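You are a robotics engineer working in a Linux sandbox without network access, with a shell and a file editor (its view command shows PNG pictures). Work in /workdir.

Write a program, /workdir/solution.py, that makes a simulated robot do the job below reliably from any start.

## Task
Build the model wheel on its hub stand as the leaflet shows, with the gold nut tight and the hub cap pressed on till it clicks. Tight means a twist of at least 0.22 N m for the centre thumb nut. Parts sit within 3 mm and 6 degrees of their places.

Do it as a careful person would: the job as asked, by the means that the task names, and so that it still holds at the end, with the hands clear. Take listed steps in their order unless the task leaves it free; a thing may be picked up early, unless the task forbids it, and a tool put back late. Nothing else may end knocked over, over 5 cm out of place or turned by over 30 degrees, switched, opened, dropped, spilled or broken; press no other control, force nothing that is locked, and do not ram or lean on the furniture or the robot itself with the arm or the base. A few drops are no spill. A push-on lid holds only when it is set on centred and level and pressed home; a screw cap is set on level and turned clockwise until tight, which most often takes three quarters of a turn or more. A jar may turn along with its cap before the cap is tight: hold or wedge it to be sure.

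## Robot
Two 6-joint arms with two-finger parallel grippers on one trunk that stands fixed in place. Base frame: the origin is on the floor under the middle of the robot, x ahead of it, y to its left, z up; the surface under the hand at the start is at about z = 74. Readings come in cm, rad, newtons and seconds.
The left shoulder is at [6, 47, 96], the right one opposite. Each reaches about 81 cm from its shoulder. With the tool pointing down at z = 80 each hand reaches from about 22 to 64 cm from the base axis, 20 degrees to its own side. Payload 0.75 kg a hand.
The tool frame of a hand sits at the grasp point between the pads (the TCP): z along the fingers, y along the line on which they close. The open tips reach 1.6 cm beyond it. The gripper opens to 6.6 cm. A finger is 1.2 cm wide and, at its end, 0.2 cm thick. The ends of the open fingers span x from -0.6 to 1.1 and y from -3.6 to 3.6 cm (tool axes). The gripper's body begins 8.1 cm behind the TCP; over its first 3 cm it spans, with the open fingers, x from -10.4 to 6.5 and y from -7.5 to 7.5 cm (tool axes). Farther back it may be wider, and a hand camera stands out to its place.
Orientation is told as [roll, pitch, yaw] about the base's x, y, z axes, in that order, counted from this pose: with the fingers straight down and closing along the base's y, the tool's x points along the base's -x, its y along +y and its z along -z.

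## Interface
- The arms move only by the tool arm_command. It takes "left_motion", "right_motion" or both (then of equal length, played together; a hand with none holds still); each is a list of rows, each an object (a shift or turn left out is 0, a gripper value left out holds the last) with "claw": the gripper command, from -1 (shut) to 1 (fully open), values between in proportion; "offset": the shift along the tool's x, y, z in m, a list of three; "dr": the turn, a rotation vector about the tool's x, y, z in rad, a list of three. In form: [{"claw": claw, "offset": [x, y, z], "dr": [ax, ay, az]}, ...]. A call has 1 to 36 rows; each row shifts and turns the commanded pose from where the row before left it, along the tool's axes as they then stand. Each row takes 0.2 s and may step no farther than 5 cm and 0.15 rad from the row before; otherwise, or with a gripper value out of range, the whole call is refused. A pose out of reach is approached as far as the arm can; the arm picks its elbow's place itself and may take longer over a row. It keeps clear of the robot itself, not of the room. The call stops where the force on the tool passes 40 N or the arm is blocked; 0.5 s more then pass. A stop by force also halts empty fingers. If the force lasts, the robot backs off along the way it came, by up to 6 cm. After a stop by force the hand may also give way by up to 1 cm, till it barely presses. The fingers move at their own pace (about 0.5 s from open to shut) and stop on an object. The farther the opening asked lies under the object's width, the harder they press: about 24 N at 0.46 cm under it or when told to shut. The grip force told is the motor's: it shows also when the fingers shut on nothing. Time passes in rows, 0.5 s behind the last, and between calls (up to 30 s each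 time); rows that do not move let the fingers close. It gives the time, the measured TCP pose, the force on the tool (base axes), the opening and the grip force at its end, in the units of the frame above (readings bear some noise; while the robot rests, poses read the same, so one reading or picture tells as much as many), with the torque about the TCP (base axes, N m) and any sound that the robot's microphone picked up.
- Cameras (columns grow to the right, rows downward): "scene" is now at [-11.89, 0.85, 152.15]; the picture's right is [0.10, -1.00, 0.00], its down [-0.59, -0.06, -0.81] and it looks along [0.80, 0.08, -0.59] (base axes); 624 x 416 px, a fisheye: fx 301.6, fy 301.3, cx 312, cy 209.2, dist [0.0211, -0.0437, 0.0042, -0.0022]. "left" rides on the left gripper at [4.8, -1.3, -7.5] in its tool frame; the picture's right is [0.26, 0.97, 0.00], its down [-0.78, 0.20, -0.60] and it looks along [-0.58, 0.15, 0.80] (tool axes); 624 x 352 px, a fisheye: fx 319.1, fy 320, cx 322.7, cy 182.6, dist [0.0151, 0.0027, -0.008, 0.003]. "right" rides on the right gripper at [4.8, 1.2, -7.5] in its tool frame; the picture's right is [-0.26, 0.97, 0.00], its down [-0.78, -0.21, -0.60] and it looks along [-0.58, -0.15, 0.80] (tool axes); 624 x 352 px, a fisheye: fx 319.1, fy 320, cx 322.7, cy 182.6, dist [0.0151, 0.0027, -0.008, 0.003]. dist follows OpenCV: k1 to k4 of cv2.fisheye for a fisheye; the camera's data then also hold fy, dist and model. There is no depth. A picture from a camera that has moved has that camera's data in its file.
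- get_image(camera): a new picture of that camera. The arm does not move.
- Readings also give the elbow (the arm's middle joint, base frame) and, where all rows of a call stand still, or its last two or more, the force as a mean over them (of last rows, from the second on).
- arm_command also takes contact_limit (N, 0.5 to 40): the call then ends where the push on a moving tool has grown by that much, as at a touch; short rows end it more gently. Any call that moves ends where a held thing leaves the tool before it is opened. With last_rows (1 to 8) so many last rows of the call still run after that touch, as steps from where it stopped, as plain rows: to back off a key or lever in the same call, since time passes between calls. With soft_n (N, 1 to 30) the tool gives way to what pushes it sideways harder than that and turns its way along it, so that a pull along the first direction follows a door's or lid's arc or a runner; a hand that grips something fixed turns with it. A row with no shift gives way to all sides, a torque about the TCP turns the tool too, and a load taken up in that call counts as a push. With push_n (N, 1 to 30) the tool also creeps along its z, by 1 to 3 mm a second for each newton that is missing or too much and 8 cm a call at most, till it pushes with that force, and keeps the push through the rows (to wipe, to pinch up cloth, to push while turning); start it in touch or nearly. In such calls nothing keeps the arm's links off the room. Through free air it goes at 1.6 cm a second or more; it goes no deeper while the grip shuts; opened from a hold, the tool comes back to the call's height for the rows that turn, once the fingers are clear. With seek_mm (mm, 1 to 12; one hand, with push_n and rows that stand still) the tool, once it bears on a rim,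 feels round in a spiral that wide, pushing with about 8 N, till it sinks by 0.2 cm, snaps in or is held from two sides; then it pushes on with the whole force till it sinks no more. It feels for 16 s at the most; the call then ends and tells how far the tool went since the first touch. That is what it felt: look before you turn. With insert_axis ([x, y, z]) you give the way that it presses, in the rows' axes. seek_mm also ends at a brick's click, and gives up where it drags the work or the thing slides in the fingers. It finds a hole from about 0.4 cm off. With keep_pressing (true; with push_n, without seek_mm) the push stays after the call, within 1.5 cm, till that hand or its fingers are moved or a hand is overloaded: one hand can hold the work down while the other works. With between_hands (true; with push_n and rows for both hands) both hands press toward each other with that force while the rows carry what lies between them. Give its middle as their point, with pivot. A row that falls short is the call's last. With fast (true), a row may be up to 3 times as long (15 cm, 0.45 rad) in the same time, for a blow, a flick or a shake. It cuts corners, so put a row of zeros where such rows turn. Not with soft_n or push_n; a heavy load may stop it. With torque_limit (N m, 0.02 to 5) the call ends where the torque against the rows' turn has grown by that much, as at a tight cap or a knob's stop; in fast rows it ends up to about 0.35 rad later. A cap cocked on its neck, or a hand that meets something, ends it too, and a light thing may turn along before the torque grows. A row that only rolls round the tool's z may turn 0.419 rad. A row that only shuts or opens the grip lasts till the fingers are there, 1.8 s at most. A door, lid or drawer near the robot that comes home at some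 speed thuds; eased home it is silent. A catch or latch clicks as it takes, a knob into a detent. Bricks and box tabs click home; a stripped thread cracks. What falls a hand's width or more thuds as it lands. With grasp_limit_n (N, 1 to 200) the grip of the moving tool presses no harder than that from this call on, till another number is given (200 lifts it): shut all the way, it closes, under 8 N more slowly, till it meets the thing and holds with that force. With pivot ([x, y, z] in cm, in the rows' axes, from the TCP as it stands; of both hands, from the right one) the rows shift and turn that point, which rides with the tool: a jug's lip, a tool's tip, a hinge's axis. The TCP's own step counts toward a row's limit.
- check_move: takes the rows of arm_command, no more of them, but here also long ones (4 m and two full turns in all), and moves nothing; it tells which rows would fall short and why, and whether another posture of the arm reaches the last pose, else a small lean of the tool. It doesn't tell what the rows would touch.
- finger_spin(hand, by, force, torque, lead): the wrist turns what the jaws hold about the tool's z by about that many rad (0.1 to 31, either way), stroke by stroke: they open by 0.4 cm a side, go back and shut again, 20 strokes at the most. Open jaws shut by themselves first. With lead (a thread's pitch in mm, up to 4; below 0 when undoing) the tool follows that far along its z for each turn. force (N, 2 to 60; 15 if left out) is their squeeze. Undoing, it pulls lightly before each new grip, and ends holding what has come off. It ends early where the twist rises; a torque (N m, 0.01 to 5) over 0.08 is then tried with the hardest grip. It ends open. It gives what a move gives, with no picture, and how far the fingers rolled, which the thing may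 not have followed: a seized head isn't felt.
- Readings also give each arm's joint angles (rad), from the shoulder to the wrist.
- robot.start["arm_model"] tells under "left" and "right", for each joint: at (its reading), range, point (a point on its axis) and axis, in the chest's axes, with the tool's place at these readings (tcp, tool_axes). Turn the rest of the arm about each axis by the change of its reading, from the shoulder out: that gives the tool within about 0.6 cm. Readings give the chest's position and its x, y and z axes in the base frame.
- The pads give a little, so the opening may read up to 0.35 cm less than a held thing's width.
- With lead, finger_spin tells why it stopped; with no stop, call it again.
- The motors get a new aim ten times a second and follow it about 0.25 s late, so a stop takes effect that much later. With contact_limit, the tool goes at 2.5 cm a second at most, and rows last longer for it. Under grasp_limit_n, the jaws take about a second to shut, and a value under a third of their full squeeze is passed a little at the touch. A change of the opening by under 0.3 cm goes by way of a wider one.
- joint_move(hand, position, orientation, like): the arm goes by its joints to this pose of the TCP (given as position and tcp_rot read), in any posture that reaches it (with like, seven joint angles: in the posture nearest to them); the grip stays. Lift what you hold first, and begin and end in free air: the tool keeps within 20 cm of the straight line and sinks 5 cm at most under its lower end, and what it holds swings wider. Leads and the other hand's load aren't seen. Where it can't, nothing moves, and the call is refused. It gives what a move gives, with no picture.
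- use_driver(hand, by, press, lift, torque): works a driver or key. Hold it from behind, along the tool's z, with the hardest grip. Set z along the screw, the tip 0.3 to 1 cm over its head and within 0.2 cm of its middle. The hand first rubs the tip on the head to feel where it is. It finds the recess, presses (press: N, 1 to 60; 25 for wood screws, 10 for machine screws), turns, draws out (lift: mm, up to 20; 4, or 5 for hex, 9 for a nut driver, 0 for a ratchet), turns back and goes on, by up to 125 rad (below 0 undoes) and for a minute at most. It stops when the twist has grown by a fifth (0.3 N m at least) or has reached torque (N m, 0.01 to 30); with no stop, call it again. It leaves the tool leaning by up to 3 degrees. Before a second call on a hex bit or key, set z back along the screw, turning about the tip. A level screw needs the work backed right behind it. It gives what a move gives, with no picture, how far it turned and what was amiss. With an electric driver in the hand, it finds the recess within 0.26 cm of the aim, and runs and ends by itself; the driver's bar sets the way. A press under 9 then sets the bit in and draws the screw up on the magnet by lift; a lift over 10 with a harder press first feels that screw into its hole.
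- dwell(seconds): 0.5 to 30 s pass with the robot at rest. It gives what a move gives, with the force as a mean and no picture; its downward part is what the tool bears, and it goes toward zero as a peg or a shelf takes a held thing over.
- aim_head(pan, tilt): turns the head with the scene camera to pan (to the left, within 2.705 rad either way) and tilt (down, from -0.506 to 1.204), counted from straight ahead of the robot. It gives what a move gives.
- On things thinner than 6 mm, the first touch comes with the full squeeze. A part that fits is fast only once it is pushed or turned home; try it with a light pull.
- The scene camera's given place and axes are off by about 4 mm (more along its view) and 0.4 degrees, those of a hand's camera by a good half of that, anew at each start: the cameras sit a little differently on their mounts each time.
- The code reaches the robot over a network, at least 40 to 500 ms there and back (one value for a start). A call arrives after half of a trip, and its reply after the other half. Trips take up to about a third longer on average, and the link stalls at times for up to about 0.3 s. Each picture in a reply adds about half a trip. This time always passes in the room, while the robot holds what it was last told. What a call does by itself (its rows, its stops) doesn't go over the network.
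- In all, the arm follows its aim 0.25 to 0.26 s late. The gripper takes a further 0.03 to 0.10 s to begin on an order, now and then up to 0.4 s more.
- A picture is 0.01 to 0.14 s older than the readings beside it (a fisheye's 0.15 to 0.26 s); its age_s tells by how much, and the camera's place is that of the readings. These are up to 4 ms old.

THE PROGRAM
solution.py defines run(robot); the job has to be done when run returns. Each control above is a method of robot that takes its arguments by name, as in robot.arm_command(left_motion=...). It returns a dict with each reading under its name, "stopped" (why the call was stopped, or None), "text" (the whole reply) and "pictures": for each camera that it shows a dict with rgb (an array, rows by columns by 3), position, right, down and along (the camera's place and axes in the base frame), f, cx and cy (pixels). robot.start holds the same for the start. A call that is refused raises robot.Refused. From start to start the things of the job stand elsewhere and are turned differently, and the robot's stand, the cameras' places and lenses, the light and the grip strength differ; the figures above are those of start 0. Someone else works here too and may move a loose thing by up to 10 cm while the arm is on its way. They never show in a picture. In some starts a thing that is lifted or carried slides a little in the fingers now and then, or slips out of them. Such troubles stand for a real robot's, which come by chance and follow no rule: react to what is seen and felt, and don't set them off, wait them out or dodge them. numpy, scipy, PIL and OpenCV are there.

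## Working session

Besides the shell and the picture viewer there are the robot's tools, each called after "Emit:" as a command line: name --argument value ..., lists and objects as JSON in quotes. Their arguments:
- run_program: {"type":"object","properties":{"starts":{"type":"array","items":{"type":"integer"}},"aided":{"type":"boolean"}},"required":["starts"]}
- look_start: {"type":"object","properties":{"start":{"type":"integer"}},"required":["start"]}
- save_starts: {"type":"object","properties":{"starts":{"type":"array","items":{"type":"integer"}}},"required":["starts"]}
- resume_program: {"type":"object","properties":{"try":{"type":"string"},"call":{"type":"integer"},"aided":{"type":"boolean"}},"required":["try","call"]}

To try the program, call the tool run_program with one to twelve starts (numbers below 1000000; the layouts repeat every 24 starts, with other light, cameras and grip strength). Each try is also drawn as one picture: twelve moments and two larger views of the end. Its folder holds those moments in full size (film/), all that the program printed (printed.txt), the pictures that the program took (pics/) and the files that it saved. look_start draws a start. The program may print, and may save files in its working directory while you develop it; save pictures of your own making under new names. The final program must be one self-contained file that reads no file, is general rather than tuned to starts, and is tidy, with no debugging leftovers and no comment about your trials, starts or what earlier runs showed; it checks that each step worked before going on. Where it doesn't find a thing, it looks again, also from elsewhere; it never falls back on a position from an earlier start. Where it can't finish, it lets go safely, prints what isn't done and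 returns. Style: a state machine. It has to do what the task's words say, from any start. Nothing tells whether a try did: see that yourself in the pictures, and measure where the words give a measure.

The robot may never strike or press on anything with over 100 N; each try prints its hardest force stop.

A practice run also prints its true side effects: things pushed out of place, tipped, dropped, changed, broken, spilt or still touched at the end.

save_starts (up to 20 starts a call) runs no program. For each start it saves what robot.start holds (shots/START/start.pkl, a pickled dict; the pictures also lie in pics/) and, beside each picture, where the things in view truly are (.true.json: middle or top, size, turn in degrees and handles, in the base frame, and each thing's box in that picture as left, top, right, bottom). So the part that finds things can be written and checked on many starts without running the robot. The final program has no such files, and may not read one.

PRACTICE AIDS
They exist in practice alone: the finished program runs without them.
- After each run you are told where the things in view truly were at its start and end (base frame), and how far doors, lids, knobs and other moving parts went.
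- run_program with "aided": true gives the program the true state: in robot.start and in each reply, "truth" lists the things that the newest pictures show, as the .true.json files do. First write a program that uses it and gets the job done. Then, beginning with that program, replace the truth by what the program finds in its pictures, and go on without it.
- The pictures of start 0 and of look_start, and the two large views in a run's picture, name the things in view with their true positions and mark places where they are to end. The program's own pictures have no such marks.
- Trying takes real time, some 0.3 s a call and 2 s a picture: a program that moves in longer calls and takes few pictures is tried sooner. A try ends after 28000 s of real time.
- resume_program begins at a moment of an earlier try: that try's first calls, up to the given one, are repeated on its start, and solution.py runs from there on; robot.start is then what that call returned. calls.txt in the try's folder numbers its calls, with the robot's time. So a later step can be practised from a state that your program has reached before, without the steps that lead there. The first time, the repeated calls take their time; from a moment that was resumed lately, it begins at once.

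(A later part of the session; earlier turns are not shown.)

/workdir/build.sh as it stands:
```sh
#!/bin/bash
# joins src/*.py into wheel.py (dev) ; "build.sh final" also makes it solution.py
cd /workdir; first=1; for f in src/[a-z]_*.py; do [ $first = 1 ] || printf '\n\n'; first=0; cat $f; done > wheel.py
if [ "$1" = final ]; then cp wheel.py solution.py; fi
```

```bash
cd /workdir; sed -n 1,330p src/g_job.py
```

```text
# ------------------------------------------------------------------------------------------------ job

STEPS = ("disc", "caliper", "rim", "tyre", "spacer", "nut") + 5 * ("insert",) + ("cap",)
NEEDED = Counter(STEPS + ("stand",))
PARKING = {hand: shift(33, SHOULDER[hand][1], 108) @ FINGERS_DOWN for hand in HANDS}
HEAD_AIMS = ((0.0, 0.9), (0.05, 1.0))
SWEEP = np.array([(x, y, 1.2) for x in (-12, 13) for y in (0, -21, 21, -42, 42)])
NUDGES = np.r_[np.zeros((2, 2)), polygon(0.13, 4)[[0, 2, 1, 3]]]
PIVOTS = np.radians([14, -14, 26, -26, 38, -38, 52, -52])
THREAD_LEAD, NUT_OPENING = 0.2, 4.7
# In N m: the twist asked for, the room left for errors in one reading of it, and the twist aimed at.
TIGHT, TWIST_MARGIN, TIGHTENING = 0.22, 0.14, 0.44
MOST_SETBACKS, MOST_STROKES = 9, 70
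STAND_SLID = Doubt("stand", sigmas([0.001, 0.001, 0.08], [0.9, 0.9, 0.01]), content=0.55, fewest=60)


class Job:
    """The state machine: each state is a method that does one thing, checks it and returns the next state."""

    def __init__(self, robot):
        self.robot, self.world = robot, World(robot.start)
        self.arms = {hand: Arm(robot, self.world, hand) for hand in HANDS}
        self.arm = self.name = self.planner = self.stroke = None
        self.plan = NO_PLAN
        self.built, self.misleading, self.twists, self.cleared = [], [], [], set()
        self.setbacks, self.failures = Counter(), Counter()
        self.searches = self.reviews = self.strokes = self.sighted = self.tries = 0
        self.last_place = np.zeros(3)
        self.held_width = 0.0
        self.snug = self.shaken = self.quitting = False

    def run(self):
        state = self.search
        while state:
            state = self.advance(state)

    def advance(self, state):
        try:
            return state()
        except (Trouble, self.robot.Refused) as trouble:
            print(f"{state.__name__}: {trouble}")
            self.setbacks[len(self.built)] += 1
            self.failures[self.name] += 1
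            if self.arm:
                self.world.mishaps[self.arm.hand].append(self.arm.goal)
            excess = self.setbacks[len(self.built)] - MOST_SETBACKS
            self.quitting |= excess >= 0
            return self.recover if excess < 3 else self.finish

    # Helpers

    @property
    def body(self):
        return self.world.bodies[self.name]

    @property
    def seat(self):
        return SEATS[self.body.kind]

    def remaining(self):
        return list((Counter(STEPS) - Counter(self.world.bodies[name].kind for name in self.built)).elements())

    def loose(self):
        return [name for name, body in self.world.bodies.items() if body.kind in SEATS and name not in self.built]

    def open_turns(self):
        """The turns about the axle at which a seat is still free for the part."""
        taken = [self.misfit(name)[0] for name in self.built if self.world.bodies[name].kind == self.body.kind]
        return [turn for turn in self.seat.turns if not any(np.allclose(rz(turn) @ self.seat.place, T) for T in taken)]

    def misfit(self, name):
        """A part's nearest seat, and the part's shift and angle from it."""
        body = self.world.bodies[name]
        seat = SEATS[body.kind]
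        T = inverse(self.world.pose(seat.base)) @ self.world.pose(name)
        yaw = np.arctan2(T[1, 0] - T[0, 1], T[0, 0] + T[1, 1])
        target = rz(yaw if seat.turns is ANY_TURN else min(seat.turns, key=lambda turn: abs(wrap(turn - yaw)))) @ seat.place
        return target, T[:3, 3] - target[:3, 3], norm(twist_of(inverse(target) @ T)[:3])

    @property
    def height(self):
        """How far the part is over its seat."""
        return self.misfit(self.name)[1][2]

    def tight(self):
        """Whether the nut has borne enough twist: once with the whole margin, or several times with a share of it."""
        return any(twist > TIGHT + TWIST_MARGIN / times for times, twist in enumerate(sorted(self.twists, reverse=True), 1))

    def seated(self):
        """Whether the part is home; the nut has to be tight and the cap to have clicked."""
        _, offset, angle = self.misfit(self.name)
        if self.body.kind in ("nut", "cap"):
            return self.engaged() and (self.tight() if self.body.kind == "nut" else self.world.latched)
        return norm(offset[:2]) < 0.3 and abs(offset[2]) < 0.27 and angle < 0.09

    def engaged(self):
        """Whether the part is at least on its way down to its seat."""
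        _, offset, angle = self.misfit(self.name)
        return norm(offset[:2]) < 0.7 and -0.5 < offset[2] < self.seat.entry + 0.7 and angle < 0.35

    def park(self, arm):
        if norm(twist_of(inverse(PARKING[arm.hand]) @ arm.tool)) > 4:
            arm.travel(PARKING[arm.hand], MAX_OPENING)

    def use(self, hand):
        if self.arm not in (None, self.arms[hand]):
            self.park(self.arm)
        self.arm = self.arms[hand]
        return self.arm

    def picture(self, camera):
        return self.world.view(camera, self.robot.get_image(camera=camera)["pictures"][camera])

    def look(self, sigma=None, frame=np.eye(4), pivots=()):
        """Corrects the model by the working hand's camera; the part may have shifted by sigma, if that is given."""
        view = self.picture(self.arm.hand)
        doubts = [STAND_SLID] if self.built else []
        self.world.track_doubting(view, doubts if sigma is None else doubts + [Doubt(self.name, sigma, frame, pivots)])
        return view

    def jostle(self, amount=1.0):
        """Allows for the stand's sliding under a touch."""
        self.world.loosen("stand", amount * sigmas([0.0, 0.0, 0.005], [0.03, 0.03, 0.0]))

    def go_and_face(self, point, distance, earlier=(), without=()):
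        """Brings a hand's camera to face a point: the better hand, or the same one again for another view."""
        hands = [self.arm.hand] if earlier else HANDS
        options = {hand: viewpoint(self.world, hand, point, distance, [view.eye for view in earlier], without) for hand in hands}
        hand = min(hands, key=lambda h: options[h][1] + 0.02 * norm(point - SHOULDER[h]) - 0.5 * (self.arms[h] is self.arm))
        if not np.isfinite(options[hand][1]):
            raise Trouble("no camera can be brought to the place")
        self.use(hand).travel(options[hand][0], MAX_OPENING)

    def face_part(self, earlier):
        self.go_and_face(self.world.middle(self.name), 17 + self.body.shape.radius, earlier, [self.name])

    def face_wheel(self, earlier):
        self.go_and_face(apply(self.world.pose("stand"), 5 * UP), 24, earlier, self.built + ["stand"])

    def add_missing(self, view):
        """Takes the likeliest sightings of things that the model lacks into it, as unsure things."""
        world = self.world
        for kinds in [[kind] for kind in CIRCLES] + list(SMALL.values()):
            lacking = NEEDED - Counter(body.kind for body in world.bodies.values())
            count, large = sum(lacking[kind] for kind in kinds), kinds[0] in CIRCLES
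            if not count:
                continue
            found = spot_large(world, view, kinds[0]) if large else spot_small(world, view, SHAPES[kinds[0]].tone)
            found = [s._replace(score=s.score - 0.25 * sum(kind in kinds and norm(s.pose[:3, 3] - place) < 3
                                                           for kind, place in self.misleading)) for s in found]
            for sighting in sorted(found, key=lambda s: -s.score)[:count]:
                if sighting.score > (FAIR_MATCH if large else 0.25):
                    self.sighted += 1
                    name = sighting.kind if large else f"{sighting.kind} {self.sighted}"
                    level = sigmas([0.003, 0.003, 0.05], [0.3, 0.3, 0.02])
                    world.put(name, sighting.kind, sighting.pose, level if name == "stand" else sigmas(0.03 if large else 0.15, 0.35), "mat")

    def forget_part(self):
        self.last_place = self.world.middle(self.name)
        del self.world.bodies[self.name]

    def holding(self):
        return self.arm.opening > self.held_width - min(0.6 * self.held_width, 1.2)

    def check_load(self):
        """Makes sure that the part is still in the fingers, and sees how it sits there now."""
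        if not self.holding():
            raise Trouble(f"the {self.body.kind} has left the fingers")
        pad = inverse(self.body.local) @ shift(*PAD)
        self.world.loosen(self.name, sigmas([0.004, 0.012, 0.006], [0.025, 0.01, 0.025]), pad)
        self.look(sigmas([0.04, 0.2, 0.06], [0.35, 0.04, 0.35]), pad, PIVOTS)

    def carrying_to(self, T):
        return T @ inverse(self.body.local)

    def over_seat(self, height, nudge=(0, 0)):
        return self.carrying_to(self.world.pose(self.seat.base) @ shift(*nudge, height) @ self.plan.target)

    def target_reachable(self):
        tool = self.over_seat(self.seat.rest) if self.plan.final else self.carrying_to(self.plan.target)
        return np.isfinite(reaching(self.world, self.arm.hand, tool[None])[1]
                           + crowding(self.world, tool[None], self.arm.opening, [self.name], 0.25))[0]

    def offset(self):
        return apply(inverse(self.world.pose(self.seat.base)), self.world.pose(self.name)[:3, 3]) - self.plan.target[:3, 3]

    def lifted(self):
        """The tool's pose straight above, where what it holds is off the ground or off the stand."""
        near = norm((self.world.pose(self.name) - self.world.pose("stand"))[:2, 3]) < 7.5
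        rise = clear_height(self.body.kind) - self.height if near else 0
        return shift(z=max(rise, 2.0)) @ self.arm.tool

    def let_go(self, parent):
        self.world.attach(self.name, parent)
        self.arm.grip(self.plan.width + 0.7)
        self.arm.line(self.arm.tool @ shift(z=-HOVER))

    def lowered(self):
        return self.offset()[2] < self.seat.rest + 0.45

    def at_nut(self, turn, rise=0.0):
        """The tool's pose on the nut at a turn about the axle."""
        return self.world.pose("stand") @ self.seat.place @ shift(z=max(self.height, 0) + rise) @ rz(turn) @ self.stroke.grasp

    def first_flats(self):
        """The turn nearest to the stroke's beginning at which the fingers face two flats of the nut."""
        T = self.body.local
        return self.stroke.first - (self.stroke.first - np.arctan2(T[1, 0], T[0, 0]) - PI / 12) % (PI / 6)

    def hand_turn(self):
        """The turn about the axle at which the hand stands in its stroke."""
        T, middle = inverse(self.world.pose("stand")) @ self.arm.tool @ inverse(self.stroke.grasp), (self.stroke.first + self.stroke.last) / 2
        return middle + wrap(np.arctan2(T[1, 0], T[0, 0]) - middle)

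    def about_axle(self, angle, rise=0.0):
        stand = self.world.pose("stand")
        return stand @ shift(z=rise) @ rz(angle) @ inverse(stand)

    def swing(self, tools, **options):
        arm = self.arm
        arm.follow(arm.paced(np.array([arm.joints] + [self.world.readings_for(arm.hand, T) for T in tools]), 20), **options)

    def leave_nut(self, start):
        """Opens the fingers on the nut, and notes how far it has gone since the hand stood at the turn start."""
        turn = self.hand_turn()
        height = max(self.height - THREAD_LEAD * (start - turn) / (2 * PI), 0)
        self.world.put(self.name, "nut", self.world.pose("stand") @ self.seat.place @ shift(z=height) @ rz(turn + PI / 12),
                       sigmas([0.004, 0.004, 0.04], [0.02, 0.02, 0.08]), "stand").sure = True
        self.jostle()
        self.arm.grip(NUT_OPENING)

    # States

    def search(self):
        """Looks for what is missing: over the whole table with the head, then part by part with the hands."""
        world = self.world
        round_, turn = divmod(self.searches, len(HEAD_AIMS) + len(SWEEP))
        self.searches += 1
        if round_ > 1:
            print(f"the {self.remaining()[0] if 'stand' in world.bodies else 'stand'} wasn't found")
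            return self.finish
        if turn < len(HEAD_AIMS) or "mat" not in world.bodies:
            for arm in sorted(self.arms.values(), key=lambda arm: arm is not self.arm):
                self.park(arm)
            pan, tilt = HEAD_AIMS[turn % len(HEAD_AIMS)]
            self.robot.aim_head(pan=pan + (0.4 * np.sin(turn) if turn >= len(HEAD_AIMS) else 0), tilt=tilt)
            view = self.picture("scene")
            if "mat" not in world.bodies:
                T = find_mat(view)
                if T is None:
                    return self.search
                world.put("mat", "mat", T, sigmas([0.001, 0.001, 0.03], [1, 1, 0.02])).sure = True
            world.track(view)
            world.balance(view)
            if world.leaflet is None:
                world.leaflet = find_leaflet(world, view)
        else:
            points = apply(world.pose("mat"), SWEEP)
            self.go_and_face(points[np.argsort(norm(points - self.last_place))[turn - len(HEAD_AIMS)]], 28)
            view = self.look()
        self.add_missing(view)
        return self.choose

    def choose(self):
        """Decides which part to deal with next."""
        bodies = self.world.bodies
        if self.quitting:
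            return self.finish
        if "stand" not in bodies:
            return self.search
        if not bodies["stand"].sure:
            self.name = "stand"
            return self.inspect
        if self.shaken:
            return self.survey
        if not self.remaining():
            return self.review if self.reviews < 2 else self.finish
        kind = self.remaining()[0]
        if kind == "rim" and len(self.loose()) < len(self.remaining()) and self.searches < len(HEAD_AIMS) + len(SWEEP):
            return self.search
        for self.name in self.loose() if kind in ("rim", "tyre") else ():
            near = norm((self.world.pose(self.name) - self.world.pose("stand"))[:2, 3]) < 21
            if near and self.body.kind not in CIRCLES and (self.name, kind) not in self.cleared:
                return self.make_way if self.body.sure else self.inspect
        names = [name for name in self.loose() if bodies[name].kind == kind]
        names = names or [name for name in self.loose() if not bodies[name].sure and {kind, bodies[name].kind} == set(SMALL[BLUE])]
        if not names:
            return self.search
        self.name = min(names, key=lambda name: (bodies[name].parent == "mat", self.failures[name] // 2, not bodies[name].sure))
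        return self.prepare if self.body.sure else self.inspect

    def survey(self):
        """Looks at the whole wheel, which tightening or a caught part may have turned."""
        world, self.shaken = self.world, False
        world.loosen("stand", sigmas([0.0, 0.0, 0.04], [0.15, 0.15, 0.0]))
        if "rim" in self.built:
            world.loosen("rim", sigmas([0.0, 0.0, 0.025], 0.0))
        self.face_wheel([])
        self.look()
        return self.choose

    def inspect(self):
        """Looks closely at a thing, from several sides if need be, until it is clear how it lies."""
        world, views, sightings = self.world, [], []
        for enough in (GOOD_MATCH, GOOD_MATCH, FAIR_MATCH):
            self.face_part(views)
            views.append(self.look(sigmas(0.08, 0.5) if views else None))
            sightings.append(recognise(world, views[-2:], self.name))
            sighting = max(sightings[1:] or sightings, key=lambda s: s.score)
            if sighting.score > enough and (len(views) > 1 or plain(world, sighting) and sighting.kind not in ("stand", "cap")):
                turn = 0.012 if sighting.kind == "stand" else 0.04
                sigma = sigmas([0.003, 0.003, turn], [0.25, 0.25, 0.02]) if sighting.flat else sigmas(0.04, 0.2)
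                world.put(self.name, sighting.kind, sighting.pose, sigma, self.body.parent).sure = True
                world.track(views[-1], self.name)
                return self.choose
            if len(views) > 1 and max(s.score for s in sightings) < 0.25:
                break
        self.misleading.append((self.body.kind, world.pose(self.name)[:3, 3]))
        kind = self.body.kind
        self.forget_part()
        print(f"inspect: no {kind} at the place where it was believed to be")
        return self.search

    def make_way(self):
        """Moves a part aside if the finished wheel would shut it in."""
        later = self.world.copy()
        for kind in set(self.remaining()) & {"rim", "tyre"}:
            later.put(kind, kind, later.pose("stand") @ SEATS[kind].place, np.zeros(6)).sure = True
        self.cleared.add((self.name, self.remaining()[0]))
        self.planner = Planner(later, self.name, self.seat.turns)
```

```bash
cd /workdir; sed -n 330,640p src/g_job.py
```

```text
        self.planner = Planner(later, self.name, self.seat.turns)
        if self.planner.best().cost < 5:
            return self.choose
        self.planner.world = self.world
        self.plan = self.planner.aside()
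        return self.pick if np.isfinite(self.plan.cost) else self.choose

    def prepare(self):
        """Plans the way of the part to its seat."""
        world, kind = self.world, self.body.kind
        if self.seated():
            return self.accept
        if self.engaged() and self.height < self.seat.entry - 0.4 and kind in ("tyre", "nut", "cap"):
            return self.screw if kind == "nut" else self.tamp
        for leeway in (0.0, 0.15):
            self.planner = Planner(world, self.name, self.open_turns(), leeway)
            self.plan = self.planner.best()
            if np.isfinite(self.plan.cost):
                return self.pick
            for name in self.loose():
                if not world.bodies[name].sure and norm(world.middle(name) - world.middle(self.name)) < 7 + world.bodies[name].shape.radius:
                    self.name = name
                    return self.inspect
        self.body.sure = False
        raise Trouble(f"no way to take the {kind}")

    def pick(self):
        """Looks once more from just above the part, takes it and checks the grip."""
        world, plan = self.world, self.plan
        arm = self.use(plan.hand)

        def tool(back=0.0):
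            return skewed(world.pose(self.name) @ plan.grasp, plan.skew) @ shift(z=-back)

        roomy = gaps(world, tool(HOVER)[None], OPEN_HAND).min() > 0.6
        arm.travel(tool(HOVER), MAX_OPENING if roomy else plan.opening)
        self.look(sigmas(0.08, 0.5))
        if self.body.seen < FAIR_MATCH or np.isinf(crowding(world, tool()[None], plan.opening, (), self.planner.leeway + 0.2)):
            self.body.sure = False
            raise Trouble(f"the {self.body.kind} doesn't lie as it did")
        arm.line(tool(1.5), opening=plan.opening)
        for back in (0.6, 0.0, 0.0):
            arm.line(tool(back), 3)
            miss = apply(inverse(tool()) @ arm.tool, PAD) - PAD
            if norm(miss) < 0.17 or miss[2] < -back - 0.6:
                break
        if miss[2] < -0.45 or norm(miss) > 0.7:
            self.body.sure = False
            raise Trouble(f"the fingers met something over the {self.body.kind}")
        arm.grip(0)
        self.held_width = arm.opening
        if abs(arm.opening - plan.width + 0.1) > 0.36:
            self.body.sure = False
            raise Trouble(f"the grip on the {self.body.kind} is {arm.opening:.1f} cm wide")
        pinch = inverse(arm.tool) @ tool()
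        middle = apply(pinch, PAD)
        centred = shift(y=-middle[1]) @ turned_about(middle, aligning(pinch[:3, 1], [0, 1, 0]), pinch)
        world.put(self.name, self.body.kind, arm.tool @ centred @ inverse(plan.grasp), np.zeros(6), plan.hand).sure = True
        world.loosen(self.name, sigmas([0.02, 0.03, 0.03], [0.08, 0.05, 0.08]) * (1 + 3 * norm(plan.skew)), plan.grasp @ shift(*PAD))
        self.tries = 0
        if plan.final and self.engaged():
            self.plan = plan._replace(target=self.misfit(self.name)[0])
            return self.fit
        return self.carry

    def carry(self):
        """Takes the part to just over its target, and changes the target if the part has slid too far for it."""
        leave = self.lifted()
        self.world.latched &= self.body.kind != "cap"
        for _ in range(3):
            plan = self.plan if self.target_reachable() else self.planner.as_held(self.plan, self.plan.final)
            if not np.isfinite(plan.cost):
                break
            self.plan = plan
            above = self.over_seat(clear_height(self.body.kind)) if plan.final else self.carrying_to(shift(z=1.5) @ plan.target)
            self.arm.travel(above, leave=leave)
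            self.check_load()
            if self.target_reachable():
                return self.fit if plan.final else self.set_down
            leave = None
        raise Trouble(f"the {self.body.kind} sits badly in the fingers")

    def set_down(self):
        arm = self.arm
        arm.line(self.carrying_to(shift(z=0.5) @ self.plan.target))
        arm.line(self.carrying_to(shift(z=-0.15) @ self.plan.target), 3, touching=True)
        arm.relax()
        self.let_go("mat")
        shape = self.body.shape
        upright = shift(*self.world.middle(self.name)[:2], MAT_Z) @ aligning(self.plan.target[:3, 2], UP) @ pose(self.plan.target[:3, :3])
        self.world.put(self.name, self.body.kind, upright @ shift(*-shape.middle[:2]), sigmas(0.03 if shape.radius > 4 else 0.15, 0.35), "mat")
        return self.choose

    def fit(self):
        """Lowers the part onto its seat. Where it catches, it feels for the way in or is tried a little to one side."""
        arm, seat, kind = self.arm, self.seat, self.body.kind
        if self.tries == len(NUDGES):
            self.shaken = True
            raise Trouble(f"the {kind} doesn't go home")
        nudge, bottom = NUDGES[self.tries], seat.rest - (0.0 if kind == "tyre" else 0.4)
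        self.tries += 1
        if self.offset()[2] < seat.entry + 0.6:
            arm.line(shift(z=seat.entry + 1.0 - self.offset()[2]) @ arm.tool)
        arm.line(self.over_seat(seat.entry + 0.7, nudge), 4)
        self.check_load()
        for height in seat.entry + np.array([0.45, 0.35, 0.25]):
            arm.line(self.over_seat(height, nudge), 3)
            if norm(self.offset()[:2] - nudge) < 0.05:
                break
        while height > bottom and self.offset()[2] < height + 0.45:
            height = max(height - 0.9, bottom)
            arm.line(self.over_seat(height, nudge), 2.5, touching=True)
        seeking = self.tries > seat.patience and not self.lowered()
        if seeking:
            arm.push(8, 3, seek_mm=3)
        self.jostle(3 if seeking else 1)
        self.check_load()
        if self.lowered():
            return self.press if kind == "cap" else self.release
        return self.fit if self.target_reachable() else self.carry

    def screw(self):
        """Brings the hand that can best turn the nut over it; a snug nut needs only a short stroke."""
        self.stroke = best_stroke(self.world, 1.3 if self.snug else 4.5)
        if np.isinf(self.stroke.cost):
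            raise Trouble("no way to turn the nut")
        self.use(self.stroke.hand).travel(self.at_nut(self.first_flats()) @ shift(z=-2.0), NUT_OPENING)
        return self.take_nut

    def take_nut(self):
        """Takes the nut by two flats at the beginning of a stroke."""
        arm = self.arm
        self.strokes += 1
        self.look(sigmas([0.02, 0.02, 0.15], [0.03, 0.03, 0.3]))
        if self.strokes > MOST_STROKES or not self.engaged() or self.body.seen < 0.25 and self.body.shown > 30:
            self.body.sure = False
            raise Trouble("the nut doesn't go down its thread")
        goal = self.at_nut(self.first_flats())
        for _ in range(4):
            if norm(apply(goal, PAD) - apply(arm.tool, PAD)) > 0.15 or angle_between(goal[:3, 1], arm.tool[:3, 1]) > 0.05:
                arm.line(goal, 4)
        arm.grip(0)
        self.held_width = arm.opening
        if abs(arm.opening - 3.35) > 0.3:
            raise Trouble(f"the grip on the nut is {arm.opening:.1f} cm wide")
        return self.tighten if self.snug else self.turn_nut

    def turn_nut(self):
        """Turns the nut by one stroke, or until it resists, and takes the open hand back."""
        arm, start = self.arm, self.hand_turn()
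        try:
            self.swing([self.about_axle(angle, THREAD_LEAD * angle / (2 * PI) - 0.15) @ arm.tool
                        for angle in np.linspace(0, self.stroke.last - start, 30)], touching=True, torque_limit=0.15)
        except Stopped:
            if not any(word in str(arm.reply["stopped"]) for word in ("torque", "held thing")):
                raise
            self.snug = self.height < 0.55
        arm.relax()
        self.leave_nut(start)
        if self.snug:
            arm.line(arm.tool @ shift(z=-2.0))
            return self.screw
        turns = np.linspace(self.hand_turn(), self.first_flats(), 30)
        self.swing([self.at_nut(turn, 0.35 * ease(k / 5)) for k, turn in enumerate(turns)])
        return self.take_nut

    def tighten(self):
        """Builds up the twist in small steps, reading it after each, until it is enough or the fingers slide round."""
        arm, start, twist = self.arm, self.hand_turn(), 0.0
        for _ in range(16):
            arm.strain_toward(self.about_axle(-0.055) @ arm.tool)
            twist = max(twist, arm.resistance())
            if twist > TIGHTENING or arm.opening > self.held_width + 0.05 or self.hand_turn() < self.stroke.last:
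                break
        self.leave_nut(start)
        self.snug, self.shaken = twist > 0.12, True
        arm.line(arm.tool @ shift(z=-HOVER))
        self.look(sigmas([0.02, 0.02, 0.15], [0.03, 0.03, 0.3]))
        if self.height > 0.45 and twist > TIGHT:
            self.snug = False
            raise Trouble("the nut binds before it is down")
        self.twists.append(twist)
        return self.accept if self.tight() else self.screw

    def press(self):
        """Presses the held cap on, ever harder, until it clicks."""
        for force in (9, 13, 19, 26):
            if not self.world.latched:
                self.arm.push(force, 8)
                self.jostle(force / 5)
        return self.release

    def tamp(self):
        """Presses a part that stands proud home with the shut fingertips, at its highest place."""
        world, kind = self.world, self.body.kind
        rim = apply(world.pose(self.name), at_height(polygon(8.1, 24), 3.4) if kind == "tyre" else [[0, 0, 1.57]])
        spot = rim[rim[:, 2].argmax()]
        turns = (rz(ANY_TURN)[:, None] @ ry(np.radians(np.arange(-45, 46, 7.5)))).reshape(-1, 4, 4)
        tools = shift(*spot) @ turns @ FINGERS_DOWN @ shift(*-FINGERTIP)
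        costs = {hand: judged(effort(world, hand, tools) + 4 * (1 + tools[:, 2, 2]), 40,
                              lambda i, _: crowding(world, shift(z=0.4) @ tools[i], 0, [self.name])) for hand in HANDS}
        hand = min(HANDS, key=lambda h: costs[h].min())
        if np.isinf(costs[hand].min()):
            raise Trouble(f"no way to press on the {kind}")
        arm, grip = self.use(hand), inverse(world.pose(self.name)) @ tools[costs[hand].argmin()]
        arm.travel(world.pose(self.name) @ grip @ shift(z=-HOVER), MAX_OPENING)
        self.look()
        arm.line(shift(z=1.0) @ world.pose(self.name) @ grip, opening=0)
        arm.line(world.pose(self.name) @ grip, 3, touching=True)
        for force in (12,) if kind == "tyre" else (12, 19, 28):
            if kind == "tyre" or not world.latched:
                arm.push(force, 12)
                self.jostle(force / 5)
        arm.line(shift(z=2.5) @ arm.tool)
        self.plan = NO_PLAN._replace(target=self.misfit(self.name)[0])
        return self.verify

    def release(self):
        self.arm.relax()
        self.plan = self.plan._replace(target=self.misfit(self.name)[0])
        self.let_go(self.seat.base)
        self.jostle(max(1, 3 * self.tries - 3))
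        return self.screw if self.body.kind == "nut" else self.verify

    def verify(self):
        """Sees whether the part sits on its seat now, from up to three sides."""
        world, kind, views = self.world, self.body.kind, []
        play = 0.13 if kind in ("tyre", "insert", "caliper") else 0.05
        for _ in range(3):
            world.put(self.name, kind, world.pose(self.seat.base) @ self.plan.target,
                      sigmas([0.008, 0.008, 0.03], [play, play, 0.05]), self.seat.base).sure = True
            self.face_part(views)
            views.append(self.look(sigmas([0.8 / (self.body.shape.radius + 4)] * 3, [0.25, 0.25, 0.7])))
            if self.seated() and (self.body.seen > FAIR_MATCH or kind == "cap"):
                return self.accept
        self.body.sure, self.shaken = self.body.seen > FAIR_MATCH, True
        raise Trouble(f"the {kind} isn't home")

    def accept(self):
        self.world.attach(self.name, self.seat.base)
        self.built.append(self.name)
        self.searches = 0
        return self.choose

    def review(self):
        """Looks the finished wheel over from two sides, and takes up again what is no longer in its place."""
        world, views = self.world, []
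        self.reviews += 1
        doubtful = {name for name in self.built if world.bodies[name].kind in ("tyre", "insert", "cap")}
        while doubtful and len(views) < 2:
            self.face_wheel(views)
            views.append(self.look())
            doubtful = {name for name in doubtful if world.bodies[name].seen < 0.35}
        for name in doubtful:
            self.built.remove(name)
            world.bodies[name].sure = False
        return self.choose if doubtful else self.finish

    def recover(self):
        """Gets the hand clear after a setback; a part that it still holds is put down to be taken afresh."""
        world, arm = self.world, self.arm
        if arm is None:
            return self.choose if "mat" in world.bodies else self.search
        if arm.load:
            arm.grip(0)
            if not self.holding():
                self.forget_part()
                self.searches = 0
            elif self.body.kind in ("nut", "cap") and self.engaged() and self.height < self.seat.rest + 0.45:
                return self.release
            else:
                plan = self.planner.as_held(self.plan, False)
                if not np.isfinite(plan.cost):
                    raise Trouble(f"no place to put the {self.body.kind} down")
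                self.plan = plan
                return self.carry
        if gaps(world, arm.tool[None], hand_points(arm.opening)).min() < 1.5:
            if arm.reply[arm.hand + "_finger_force"] > 5:
                arm.grip(arm.opening + 0.8)
            arm.line(shift(z=1.5) @ arm.tool @ shift(z=-2.5))
        return self.choose

    def finish(self):
        """Lets go of anything still held as low as it can, takes the hands away and reports."""
        for arm in sorted(self.arms.values(), key=lambda arm: arm is not self.arm):
            if arm.load:
                with suppress(Trouble, self.robot.Refused):
                    arm.push(3, 36)
                    self.let_go("mat")
            with suppress(Trouble, self.robot.Refused):
                self.park(arm)
        if self.remaining():
            print("Not done:", ", ".join(self.remaining()))
        else:
            print(f"The wheel is built; the nut was tightened with {max(self.twists):.2f} N m and the cap clicked.")


def run(robot):
    Job(robot).run()
```

```bash
cd /workdir; cat dry.py; ./build.sh; timeout 500 python dry.py 0 2>&1 | tail -30
```

```text
# dry run without pictures or physics: exercises states and planner on true layouts
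from dev import *
import dev, json, glob
wheel.friction=lambda q:(np.zeros(6),np.full(6,1e-6))
class R:
    Refused=ValueError
    def __init__(s,start): s.start=start; s.T={h:pose(Rotation.from_euler('xyz',s.start[h+'_tcp_rot']).as_matrix(),s.start[h+'_position'])@FINGERS_DOWN for h in HANDS}; s.w={h:6.6 for h in HANDS}; s.t=0; s.tq=0
    def rep(s,**k):
        r=dict(stopped=None,text='',time_s=s.t)
        for h in HANDS: r.update({h+'_position':s.T[h][:3,3],h+'_tcp_rot':Rotation.from_matrix((s.T[h]@FINGERS_DOWN)[:3,:3]).as_euler('xyz'),h+'_width':s.w[h],h+'_wrist_torque':[0,0,s.tq],h+'_force':[0,0,0]})
        return r|k
    def arm_command(s,**k):
        j=Dry.me
        if k.get('torque_limit') and j.height<=0.05: s.tq=.45; return s.rep(stopped='torque')
        for h in HANDS:
            for r in k.get(h+'_motion',[]):
                assert norm(np.array(r.get('dr',[0,0,0])))<=.15 and norm(np.array(r.get('offset',[0,0,0])))<=.05
                s.T[h]=s.T[h]@twisted(np.r_[r.get('dr',[0,0,0]),100*np.array(r.get('offset',[0,0,0]))]); s.t+=.2
                if 'claw' in r: s.w[h]=3.3*(r['claw']+1) or (3.41 if j.name=='nut' else j.plan.width or .1)-.1
        s.t+=.8
        return s.rep(heard='snap' if 'push_n' in k else '')
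    def dwell(s,seconds): return s.rep()
class V: 
    def __init__(s,e): s.eye=e
class Dry(Dev):
    def search(s):
        w=s.world; Dry.me=s
        if w.bodies: return s.finish
        for a in s.arms.values(): s.park(a)
        for n,(k,T,tilt) in sorted(s.TP.items(),key=lambda x:x[0]!='mat'): w.put(n,k,T,np.zeros(6),None if k=='mat' else 'mat').sure=k=='mat'
        w.leaflet=w.pose('mat')@shift(15.5+8); return s.choose
    def look(s,*a):
        for b in s.world.bodies.values(): b.seen=.9
        return V((s.arm.tool@s.world.mount(s.arm.hand))[:3,3])
    def fit(s):
        n=super().fit(); s.arm.line(s.over_seat(s.seat.rest if s.body.kind!='cap' else 0)); return n
World.track=lambda *a:None
wheel.recognise=lambda w,v,n:Sighting(.9,w.bodies[n].kind,w.pose(n),True)
dev.Dev=Dry
dev.CAP=3000
os.makedirs('/tmp/d',exist_ok=True); os.chdir('/tmp/d')
for k in map(int,sys.argv[1:]):
    tr=merged(*[j if isinstance(j,list) else j.get('things',j) for f in sorted(glob.glob(f'/workdir/shots/{k}/pics/*.true.json')) for j in [json.load(open(f))]])
    Dry.TP=truth_poses(tr)
    for n,(kind,T,tilt) in Dry.TP.items():
        if tilt: T[2,3]=MAT_Z
    os.makedirs(f'/tmp/d/{k}',exist_ok=True); os.chdir(f'/tmp/d/{k}'); r=R(pickle.load(open(f'/workdir/shots/{k}/start.pkl','rb'))); t=time.process_time(); print(k,end=' '); run(r)
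    txt=open('dev.txt').read(); print('   t %.0f cpu %.0f'%(r.t,time.process_time()-t),'set-downs',txt.count('set_down'),[l for l in txt.split('\n') if '!!' in l][:-1][:4])
    if 'Traceback' in txt: print(txt[-900:])
0 The wheel is built; the nut was tightened with 0.45 N m and the cap clicked.
   t 712 cpu 26 set-downs 0 []
```

```bash
cd /workdir; cat src/d_plan.py
```

```text
# ------------------------------------------------------------------------------------------- planning

MAX_OPENING = 6.6
PAD = np.array([0.42, 0.0, 1.1])
OPEN_HAND = hand_points(MAX_OPENING)
HOVER = 3.5
ANY_TURN = np.radians(np.arange(0, 360, 15))

# What each part sits on, where, and at which turns about the axle. Entry is the height over its seat at which
# it first meets something that it has to fit; rest is where lowering ends: the fingers don't fit between tyre
# and rim, the nut stops on its thread and the cap on its catch. Patience is the tries made by sight alone.
Seat = namedtuple("Seat", "base place turns entry rest patience")
SEATS = dict(
    disc=Seat("stand", shift(z=2.16), ANY_TURN, 2.95, 0.0, 1),
    caliper=Seat("stand", shift(4.95, 0, 1.15), [TAB_ANGLE], 1.05, 0.0, 2),
    rim=Seat("stand", shift(z=1.76), FIFTH * np.arange(5), 1.7, 0.0, 4),
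    tyre=Seat("stand", shift(z=2.13), ANY_TURN, 3.25, 1.45, 5),
    spacer=Seat("stand", shift(z=5.18), ANY_TURN, 3.25, 0.0, 1),
    nut=Seat("stand", shift(z=6.07), ANY_TURN, 2.35, 1.17, 0),
    insert=Seat("rim", shift(5.1, 0, 2.4), FIFTH * (np.arange(5) + 0.5), 1.3, 0.0, 2),
    cap=Seat("stand", shift(z=7.45), ANY_TURN, 0.97, 0.17, 2))
WHEEL_RADIUS = 9.2

# Ways to pinch a part: tool poses in the part's frame, the widths there, and costs.
Grasps = namedtuple("Grasps", "tools widths costs")


def pinches(*kinds):
    pitches = np.radians(np.arange(-180, 180, 7.5))
    tools, widths, costs = [], [], []
    for frames, width, heights, cost in kinds:
        for frame in frames:
            for rank, height in enumerate(heights):
                for flip in (0, PI):
                    tools.append(frame @ shift(z=height) @ rz(flip) @ ry(pitches) @ FINGERS_DOWN @ shift(*-PAD))
                    widths += [width] * len(pitches)
                    costs.append(cost + 0.15 * rank + 0.6 * np.minimum(pitches ** 2, 1.5))
    return Grasps(np.concatenate(tools), np.array(widths), np.concatenate(costs))


# Ways to come at a pinch: how much wider the fingers are open, costs, and their skew (about the upright, toward level).
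APPROACHES = np.array([(1.8, 0, 0, 0), (0.9, 0.5, 0, 0), (1.8, 1.5, 0, 0.3), (2.0, 2.5, 0.35, 0), (2.0, 2.5, -0.35, 0),
                       (2.4, 5, 0.6, 0), (2.4, 5, -0.6, 0)])
ACROSS = rz(ANY_TURN[:12])
GRASPS = dict(
    disc=pinches((ACROSS, 4.76, (1.1, 1.3), 0)),
    caliper=pinches(([shift(0.55)], 2.78, (1.3, 1.7, 0.9), 0), ([shift(0.95)], 2.78, (1.7, 2.0, 1.2), 1.5),
                    ([rz(PI / 2)], 2.47, (2.0,), 2)),
    rim=pinches((rz(FIFTH * (np.arange(5) + 0.5)) @ shift(6.58) @ rz(PI / 2), 0.75, (1.8, 2.4), 0)),
    tyre=pinches((rz(ANY_TURN) @ shift(8.17) @ rz(PI / 2), 2.05, (2.45, 2.65), 0)),
    spacer=pinches((ACROSS, 3.6, (0.52, 0.7, 0.9), 0)),
    nut=pinches((ACROSS[1::2], 3.42, (0.85, 0.65, 1.05), 0), (ACROSS[::2], 3.48, (0.85, 0.65), 0.5)),
    insert=pinches(([shift(0.15)], 0.6, (1.38, 1.6), 0), ([rz(PI / 2)], 2.85, (0.55, 0.3, 0.72), 2),
                   ([shift(0.4, y, 0.41) @ rx(PI / 2) for y in (-1.7, 1.7)], 0.82, (0.0,), 2)),
    cap=pinches((ACROSS, 2.5, (0.62, 0.85, 0.4), 0)))

# The target is a seat (relative to the seat's base) if the plan is final, and otherwise a spot in the room.
# The fingers come with the opening and turned by skew, by which they twist the part round as they shut.
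Plan = namedtuple("Plan", "cost hand grasp width target final opening skew", defaults=(None,) * 7)
NO_PLAN = Plan(np.inf)

# A way to work the nut: the tool's pose in the nut's frame, and the turns about the axle between which it swings.
Stroke = namedtuple("Stroke", "cost hand grasp first last", defaults=(None,) * 4)


def cheapest(plans):
    return min(plans, key=lambda plan: plan.cost, default=NO_PLAN)


def from_deck(points):
    return np.hypot(np.maximum(points[..., 0] - DECK_X, 0), np.maximum(points[..., 2] - DECK_Z, 0))


def gaps(world, tools, points, without=(), doubt=0.3):
    """How far points that ride on each of the tool poses stay from things; doubt is taken off for unsure ones."""
    points = apply(tools, points).astype(np.float32)
    gap = np.minimum(np.minimum(points[..., 2] - TABLE_Z, from_deck(points) - 1), world.from_wall(points) - 2)
    if world.leaflet is not None:
        gap = np.minimum(gap, LEAFLET.distance(apply(inverse(world.leaflet), points)))
    for name, body in world.bodies.items():
        T = world.pose(name)
        corners = apply(T, body.shape.corners)
        near = np.all((points > corners.min(0) - 3) & (points < corners.max(0) + 3), -1)
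        if name not in without and near.any():
            gap[near] = np.minimum(gap[near], body.shape.distance(apply(inverse(T), points[near])) - doubt * (not body.sure))
    return gap


def crowding(world, tools, opening, without=(), leeway=0.0):
    """A cost for the hand's nearness to things as it comes in along its fingers; infinite where it would touch."""
    points = hand_points(opening)
    margins = 0.04 + 0.06 * (FINGERTIP[2] - points[:, 2])
    cost = np.zeros(len(tools))
    for back in (0, 0.8, 1.8, HOVER):
        free = np.isfinite(cost)
        if free.any():
            slack = gaps(world, tools[free] @ shift(z=-back), points, without) - margins
            cost[free] += np.where(slack.min(1) < -leeway, np.inf, 0.5 * np.sum(np.maximum(0.4 - slack, 0) ** 2, 1))
    return cost


def reaching(world, hand, tools):
    """The postures for tool poses and their cost, which is higher near those at which something went wrong."""
    q = world.postures(hand, tools)
    cost = strain(q) + sum(3.0 * (abs(q - mishap).max(-1) < 0.15) for mishap in world.mishaps[hand])
    low = np.isfinite(cost) & (from_deck(tools[..., :3, 3] - 11 * tools[..., :3, 2]) < 15)
    cost[low] += np.where(from_deck(apply(forward(hand, q[low]), OPEN_HAND)).min(-1) > 1.9, 0, np.inf)
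    return q, np.where(world.from_wall(tools[..., :3, 3] - HAND_LENGTH * tools[..., :3, 2]) > 7, cost, np.inf)


def effort(world, hand, tools, rise=2.0):
    """The cost of reaching tool poses, of backing away from them, and of standing higher."""
    joints, costs = zip(*[reaching(world, hand, T) for T in (tools, tools @ shift(z=-HOVER), shift(z=rise) @ tools)])
    smooth = np.all([abs(q - joints[0]).max(-1) < 1.0 for q in joints], 0)
    return np.where(smooth, np.max(costs, 0), np.inf)


def skewed(tools, skew):
    """Tool poses turned about their pads: about the upright, and so that the fingers shut more nearly level."""
    turn, levelling = skew
    pads = np.zeros_like(tools) + np.eye(4)
    pads[..., 3] = tools @ np.r_[PAD, 1]
    roll = np.clip(np.arctan2(tools[..., 2, 1], -tools[..., 2, 2]), -levelling, levelling)
    return pads @ rz(turn) @ inverse(pads) @ tools @ shift(*PAD) @ rx(roll) @ shift(*-PAD)


def judged(costs, limit, judge, widths=0.0):
    """Adds judge(indices, width) to the lowest costs, and rules the others out."""
    chosen, widths = np.argsort(costs)[:limit], np.broadcast_to(widths, len(costs))
    chosen = chosen[np.isfinite(costs[chosen])]
    result = np.full(len(costs), np.inf)
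    for width in np.unique(widths[chosen]):
        i = chosen[widths[chosen] == width]
        result[i] = costs[i] + judge(i, width)
    return result


def clear_height(kind):
    """How far over its seat a part is free of the stand."""
    seat = SEATS[kind]
    return AXLE_TOP + 1 - seat.place[2, 3] if kind in ("disc", "rim") else seat.entry + 1.2


class Planner:
    """Finds the best way to get one part onto the stand, if need be by way of a free spot on the mat."""

    def __init__(self, world, name, turns, leeway=0.0):
        self.world, self.name, self.kind, self.leeway = world, name, world.bodies[name].kind, leeway
        self.grasps, self.seat = GRASPS[self.kind], SEATS[self.kind]
        self.targets = rz(np.array(turns)) @ self.seat.place
        self.fits = {hand: self.fitting(hand, self.grasps) for hand in HANDS}

    def crowding(self, tools, opening, without=()):
        return crowding(self.world, tools, opening, without, self.leeway)

    def fitting(self, hand, grasps):
        """For each grasp, the cost of fitting the part with it, and the best of its seats."""
        count, usable = len(self.targets), np.nonzero(grasps.tools[:, 2, 2] < -0.3)[0]
        table = np.full((len(grasps.tools), count), np.inf)
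        if len(usable):
            low = self.seat.rest if self.kind == "tyre" else 0.0
            seats = self.world.pose(self.seat.base) @ shift(z=low) @ self.targets
            tools, widths = (seats @ grasps.tools[usable, None]).reshape(-1, 4, 4), np.repeat(grasps.widths[usable], count)
            _, first, copies = np.unique(tools.reshape(-1, 16).round(2) + 0.0, axis=0, return_index=True, return_inverse=True)
            costs = judged(effort(self.world, hand, tools[first], clear_height(self.kind) - low), 700,
                           lambda i, width: self.crowding(tools[first[i]], width + 0.7, [self.name]), widths[first])
            table[usable] = costs[copies.ravel()].reshape(-1, count)
        return table.min(1), table.argmin(1)

    def picking(self, hand, extra):
        """For each grasp, the cost of taking the part where it lies plus extra, and the opening and skew to come with."""
        grasps, options = self.grasps, []
        ways = APPROACHES if SHAPES[self.kind].period > PI else APPROACHES[:2]
        openings = np.minimum(grasps.widths + ways[:, :1], MAX_OPENING)
        for widths, (_, cost, *skew) in zip(openings, ways):
            tools = skewed(self.world.pose(self.name) @ grasps.tools, skew)
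            costs = np.where(tools[:, 2, 2] < -0.45, effort(self.world, hand, tools), np.inf) + 0.5 * tools[:, 2, 1] ** 2
            options.append(judged(costs + cost + grasps.costs + extra, 400, lambda i, width: self.crowding(tools[i], width), widths))
        best = np.argmin(options, 0)
        return np.min(options, 0), openings[best, np.arange(len(best))], ways[best, 2:]

    def direct(self, hand):
        fit, seat = self.fits[hand]
        costs, openings, skews = self.picking(hand, fit)
        i = costs.argmin()
        return Plan(costs[i], hand, self.grasps.tools[i], self.grasps.widths[i], self.targets[seat[i]], True, openings[i], skews[i])

    def spots(self):
        """Upright poses on free parts of the mat away from the wheel, and what it would cost to go on from each."""
        world, shape = self.world, SHAPES[self.kind]
        reach = MAT_HALF - min(0.75 * shape.radius + 1, 8)
        grid = np.stack(np.meshgrid(*[np.linspace(-r, r, int(r / 1.2)) for r in reach], [MAT_Z - TABLE_Z]), -1)
        places = np.array([shift(*p) for p in apply(world.pose("mat"), grid.reshape(-1, 3))])
        ring = np.concatenate([at_height(polygon(shape.radius * r, 20), 1.0) for r in (0.1, 0.55, 1)])
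        room = np.minimum(gaps(world, places, ring, ["mat", self.name]).min(1), 2.2)
        room = np.minimum(room, norm((places - world.pose("stand"))[:, :2, 3]) - WHEEL_RADIUS - shape.radius - 1)
        order = np.argsort(norm(places[:, :2, 3] - [30, 0]) - 8 * room)
        spots = (places[order[room[order] > 0.6][:24], None] @ rz(ANY_TURN[::2])).reshape(-1, 4, 4)
        onward = np.full(len(spots), np.inf)
        for hand in HANDS:
            costs = self.fits[hand][0] + self.grasps.costs
            good = np.nonzero(np.isfinite(costs) & (self.grasps.tools[:, 2, 2] < -0.78))[0]
            good = good[np.argsort(costs[good])[:120]]
            if len(good):
                onward = np.minimum(onward, (effort(world, hand, spots[:, None] @ self.grasps.tools[good]) + costs[good]).min(1))
        return spots, onward

    def setting_down(self, hand, grasp, width, spots, onward, most_lean):
        """Puts a part held by this grasp down as near to upright as the hand can, where going on is cheap."""
        shape, plans = SHAPES[self.kind], []
        axis = unit(np.cross(grasp[:3, 2], -UP) + 0.02 * grasp[:3, 1])
        leans = angle_between(grasp[:3, 2], -UP) - np.array([0.9, 0.78, 0.66])
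        for lean in [0.0, *leans[(leans > 0) & (leans < most_lean)]] if len(spots) else []:
            tipped = twisted(np.r_[axis * lean, 0, 0, 0])
            tipped[:3, 3] = -apply(tipped, shape.middle)
            tipped[2, 3] -= apply(tipped, shape.corners)[:, 2].min()
            tools = spots @ tipped @ grasp
            costs = judged(onward + 4 * lean + effort(self.world, hand, tools), 12,
                           lambda k, _: self.crowding(tools[k], width + 0.7, [self.name]))
            plans.append(Plan(costs.min(), hand, grasp, width, spots[costs.argmin()] @ tipped, False))
        return cheapest(plans)

    def indirect(self, hand, spots, onward):
        grasps, tilt = self.grasps, angle_between(self.world.pose(self.name)[:3, 2], UP)
        costs, openings, skews = self.picking(hand, 2 + 3 * np.maximum(angle_between(grasps.tools[:, :3, 2], -UP) - 0.65, 0))
        best, most_lean = NO_PLAN, max(tilt - 0.5, 0.35 if self.kind == "caliper" else 0.7)
        for i in np.argsort(costs)[:40]:
            if costs[i] + onward.min(initial=np.inf) < best.cost:
                plan = self.setting_down(hand, grasps.tools[i], grasps.widths[i], spots, onward, most_lean)
                best = cheapest([best, plan._replace(cost=plan.cost + costs[i], opening=openings[i], skew=skews[i])])
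        return best

    def aside(self):
        spots = self.spots()
        return cheapest([self.indirect(hand, *spots) for hand in HANDS])

    def best(self):
        plan = cheapest([self.direct(hand) for hand in HANDS])
        return plan if plan.cost < 3.0 else cheapest([plan, self.aside()])

    def as_held(self, plan, final):
        """Mends a plan for the way the part really sits in the hand."""
        grasp = inverse(self.world.bodies[self.name].local)
        if final:
            costs, seat = self.fitting(plan.hand, Grasps(grasp[None], np.array([plan.width]), None))
            return plan._replace(cost=costs[0], grasp=grasp, target=self.targets[seat[0]], final=True)
        spots, onward = self.spots()
        return self.setting_down(plan.hand, grasp, plan.width, spots, np.minimum(onward, 20), PI)


def best_stroke(world, longest):
    """The way to turn the nut that best joins a long stroke, an easy posture and an upright hand."""
    angles, strokes = np.arange(0, 3.5 * PI, 0.05), [Stroke(np.inf)]
    nut = world.pose("stand") @ SEATS["nut"].place @ rz(angles)
    for hand in HANDS:
        for pitch in np.radians(np.arange(-45, 46, 7.5)):
            grasp = shift(z=0.75 + 0.2 * abs(pitch)) @ ry(pitch) @ FINGERS_DOWN @ shift(*-PAD)
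            costs, steps = effort(world, hand, nut @ grasp, 1.5), np.diff(world.postures(hand, nut @ grasp), axis=0)
            for limit in (0.5, 0.8, 1.3):
                ends = np.nonzero(np.r_[True, (costs[1:] > limit) | (abs(steps).max(1) > 0.2), True])[0]
                k = np.diff(ends).argmax()
                length = min(0.05 * (ends[k + 1] - ends[k] - 2), longest)
                if length > 0.85:
                    middle = (angles[ends[k]] + angles[ends[k + 1] - 1]) / 2
                    strokes.append(Stroke(4 / (length - 0.25) + 4 * abs(pitch) + 2 * limit, hand, grasp,
                                          middle + length / 2, middle - length / 2))
    return cheapest(strokes)


def viewpoint(world, hand, point, distance, earlier=(), without=()):
    """A tool pose whose camera sees the point between the open fingers, unlike from earlier eyes, and its cost."""
    eye = world.mount(hand)[:3, 3]
    turns = (rz(ANY_TURN)[:, None] @ ry(np.radians([-60, -45, -30, -15, 0, 15, 30, 45]))).reshape(-1, 4, 4)
    turns = np.concatenate([turns @ rz(roll) @ FINGERS_DOWN for roll in (0, PI / 2, -PI / 2)])
    ranges = distance + np.array([0, 5, 10])
    tools = np.concatenate([shift(*point) @ turns @ shift(*-(eye + r * unit(FINGERTIP - eye))) for r in ranges])
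    (joints, costs), eyes = reaching(world, hand, tools), apply(tools, eye[None])[:, 0]
    costs += 0.25 * norm(joints - world.joints[hand]) + np.repeat([0, 0.6, 1.4], len(turns))
    costs += 3 * np.maximum(angle_between(eyes - point, UP) - 0.55, 0) ** 2 + 0.5 * (1 + tools[:, 2, 2])
    for other in earlier:
        costs += 6 * np.maximum(0.55 - angle_between(eyes - point, other - point), 0)

    def judge(i, _):
        blocked = np.zeros(len(i))
        for shape, T in world.solids(["mat", *without]):
            blocked += shape.hides(apply(inverse(T), point), apply(inverse(T), eyes[i]))
        return 2 * blocked + np.where(gaps(world, tools[i], OPEN_HAND).min(1) < 2.5, np.inf, 0)

    costs = judged(costs, 150, judge)
    return tools[costs.argmin()], costs.min()
```

```bash
cd /workdir; printf "import sys; sys.path.insert(0,'/workdir')\nfrom dev import run\n" > solution.py; rm -rf src_015; cp -r src src_015; cp wheel.py wheel015.py
```

```text
(no output)
```

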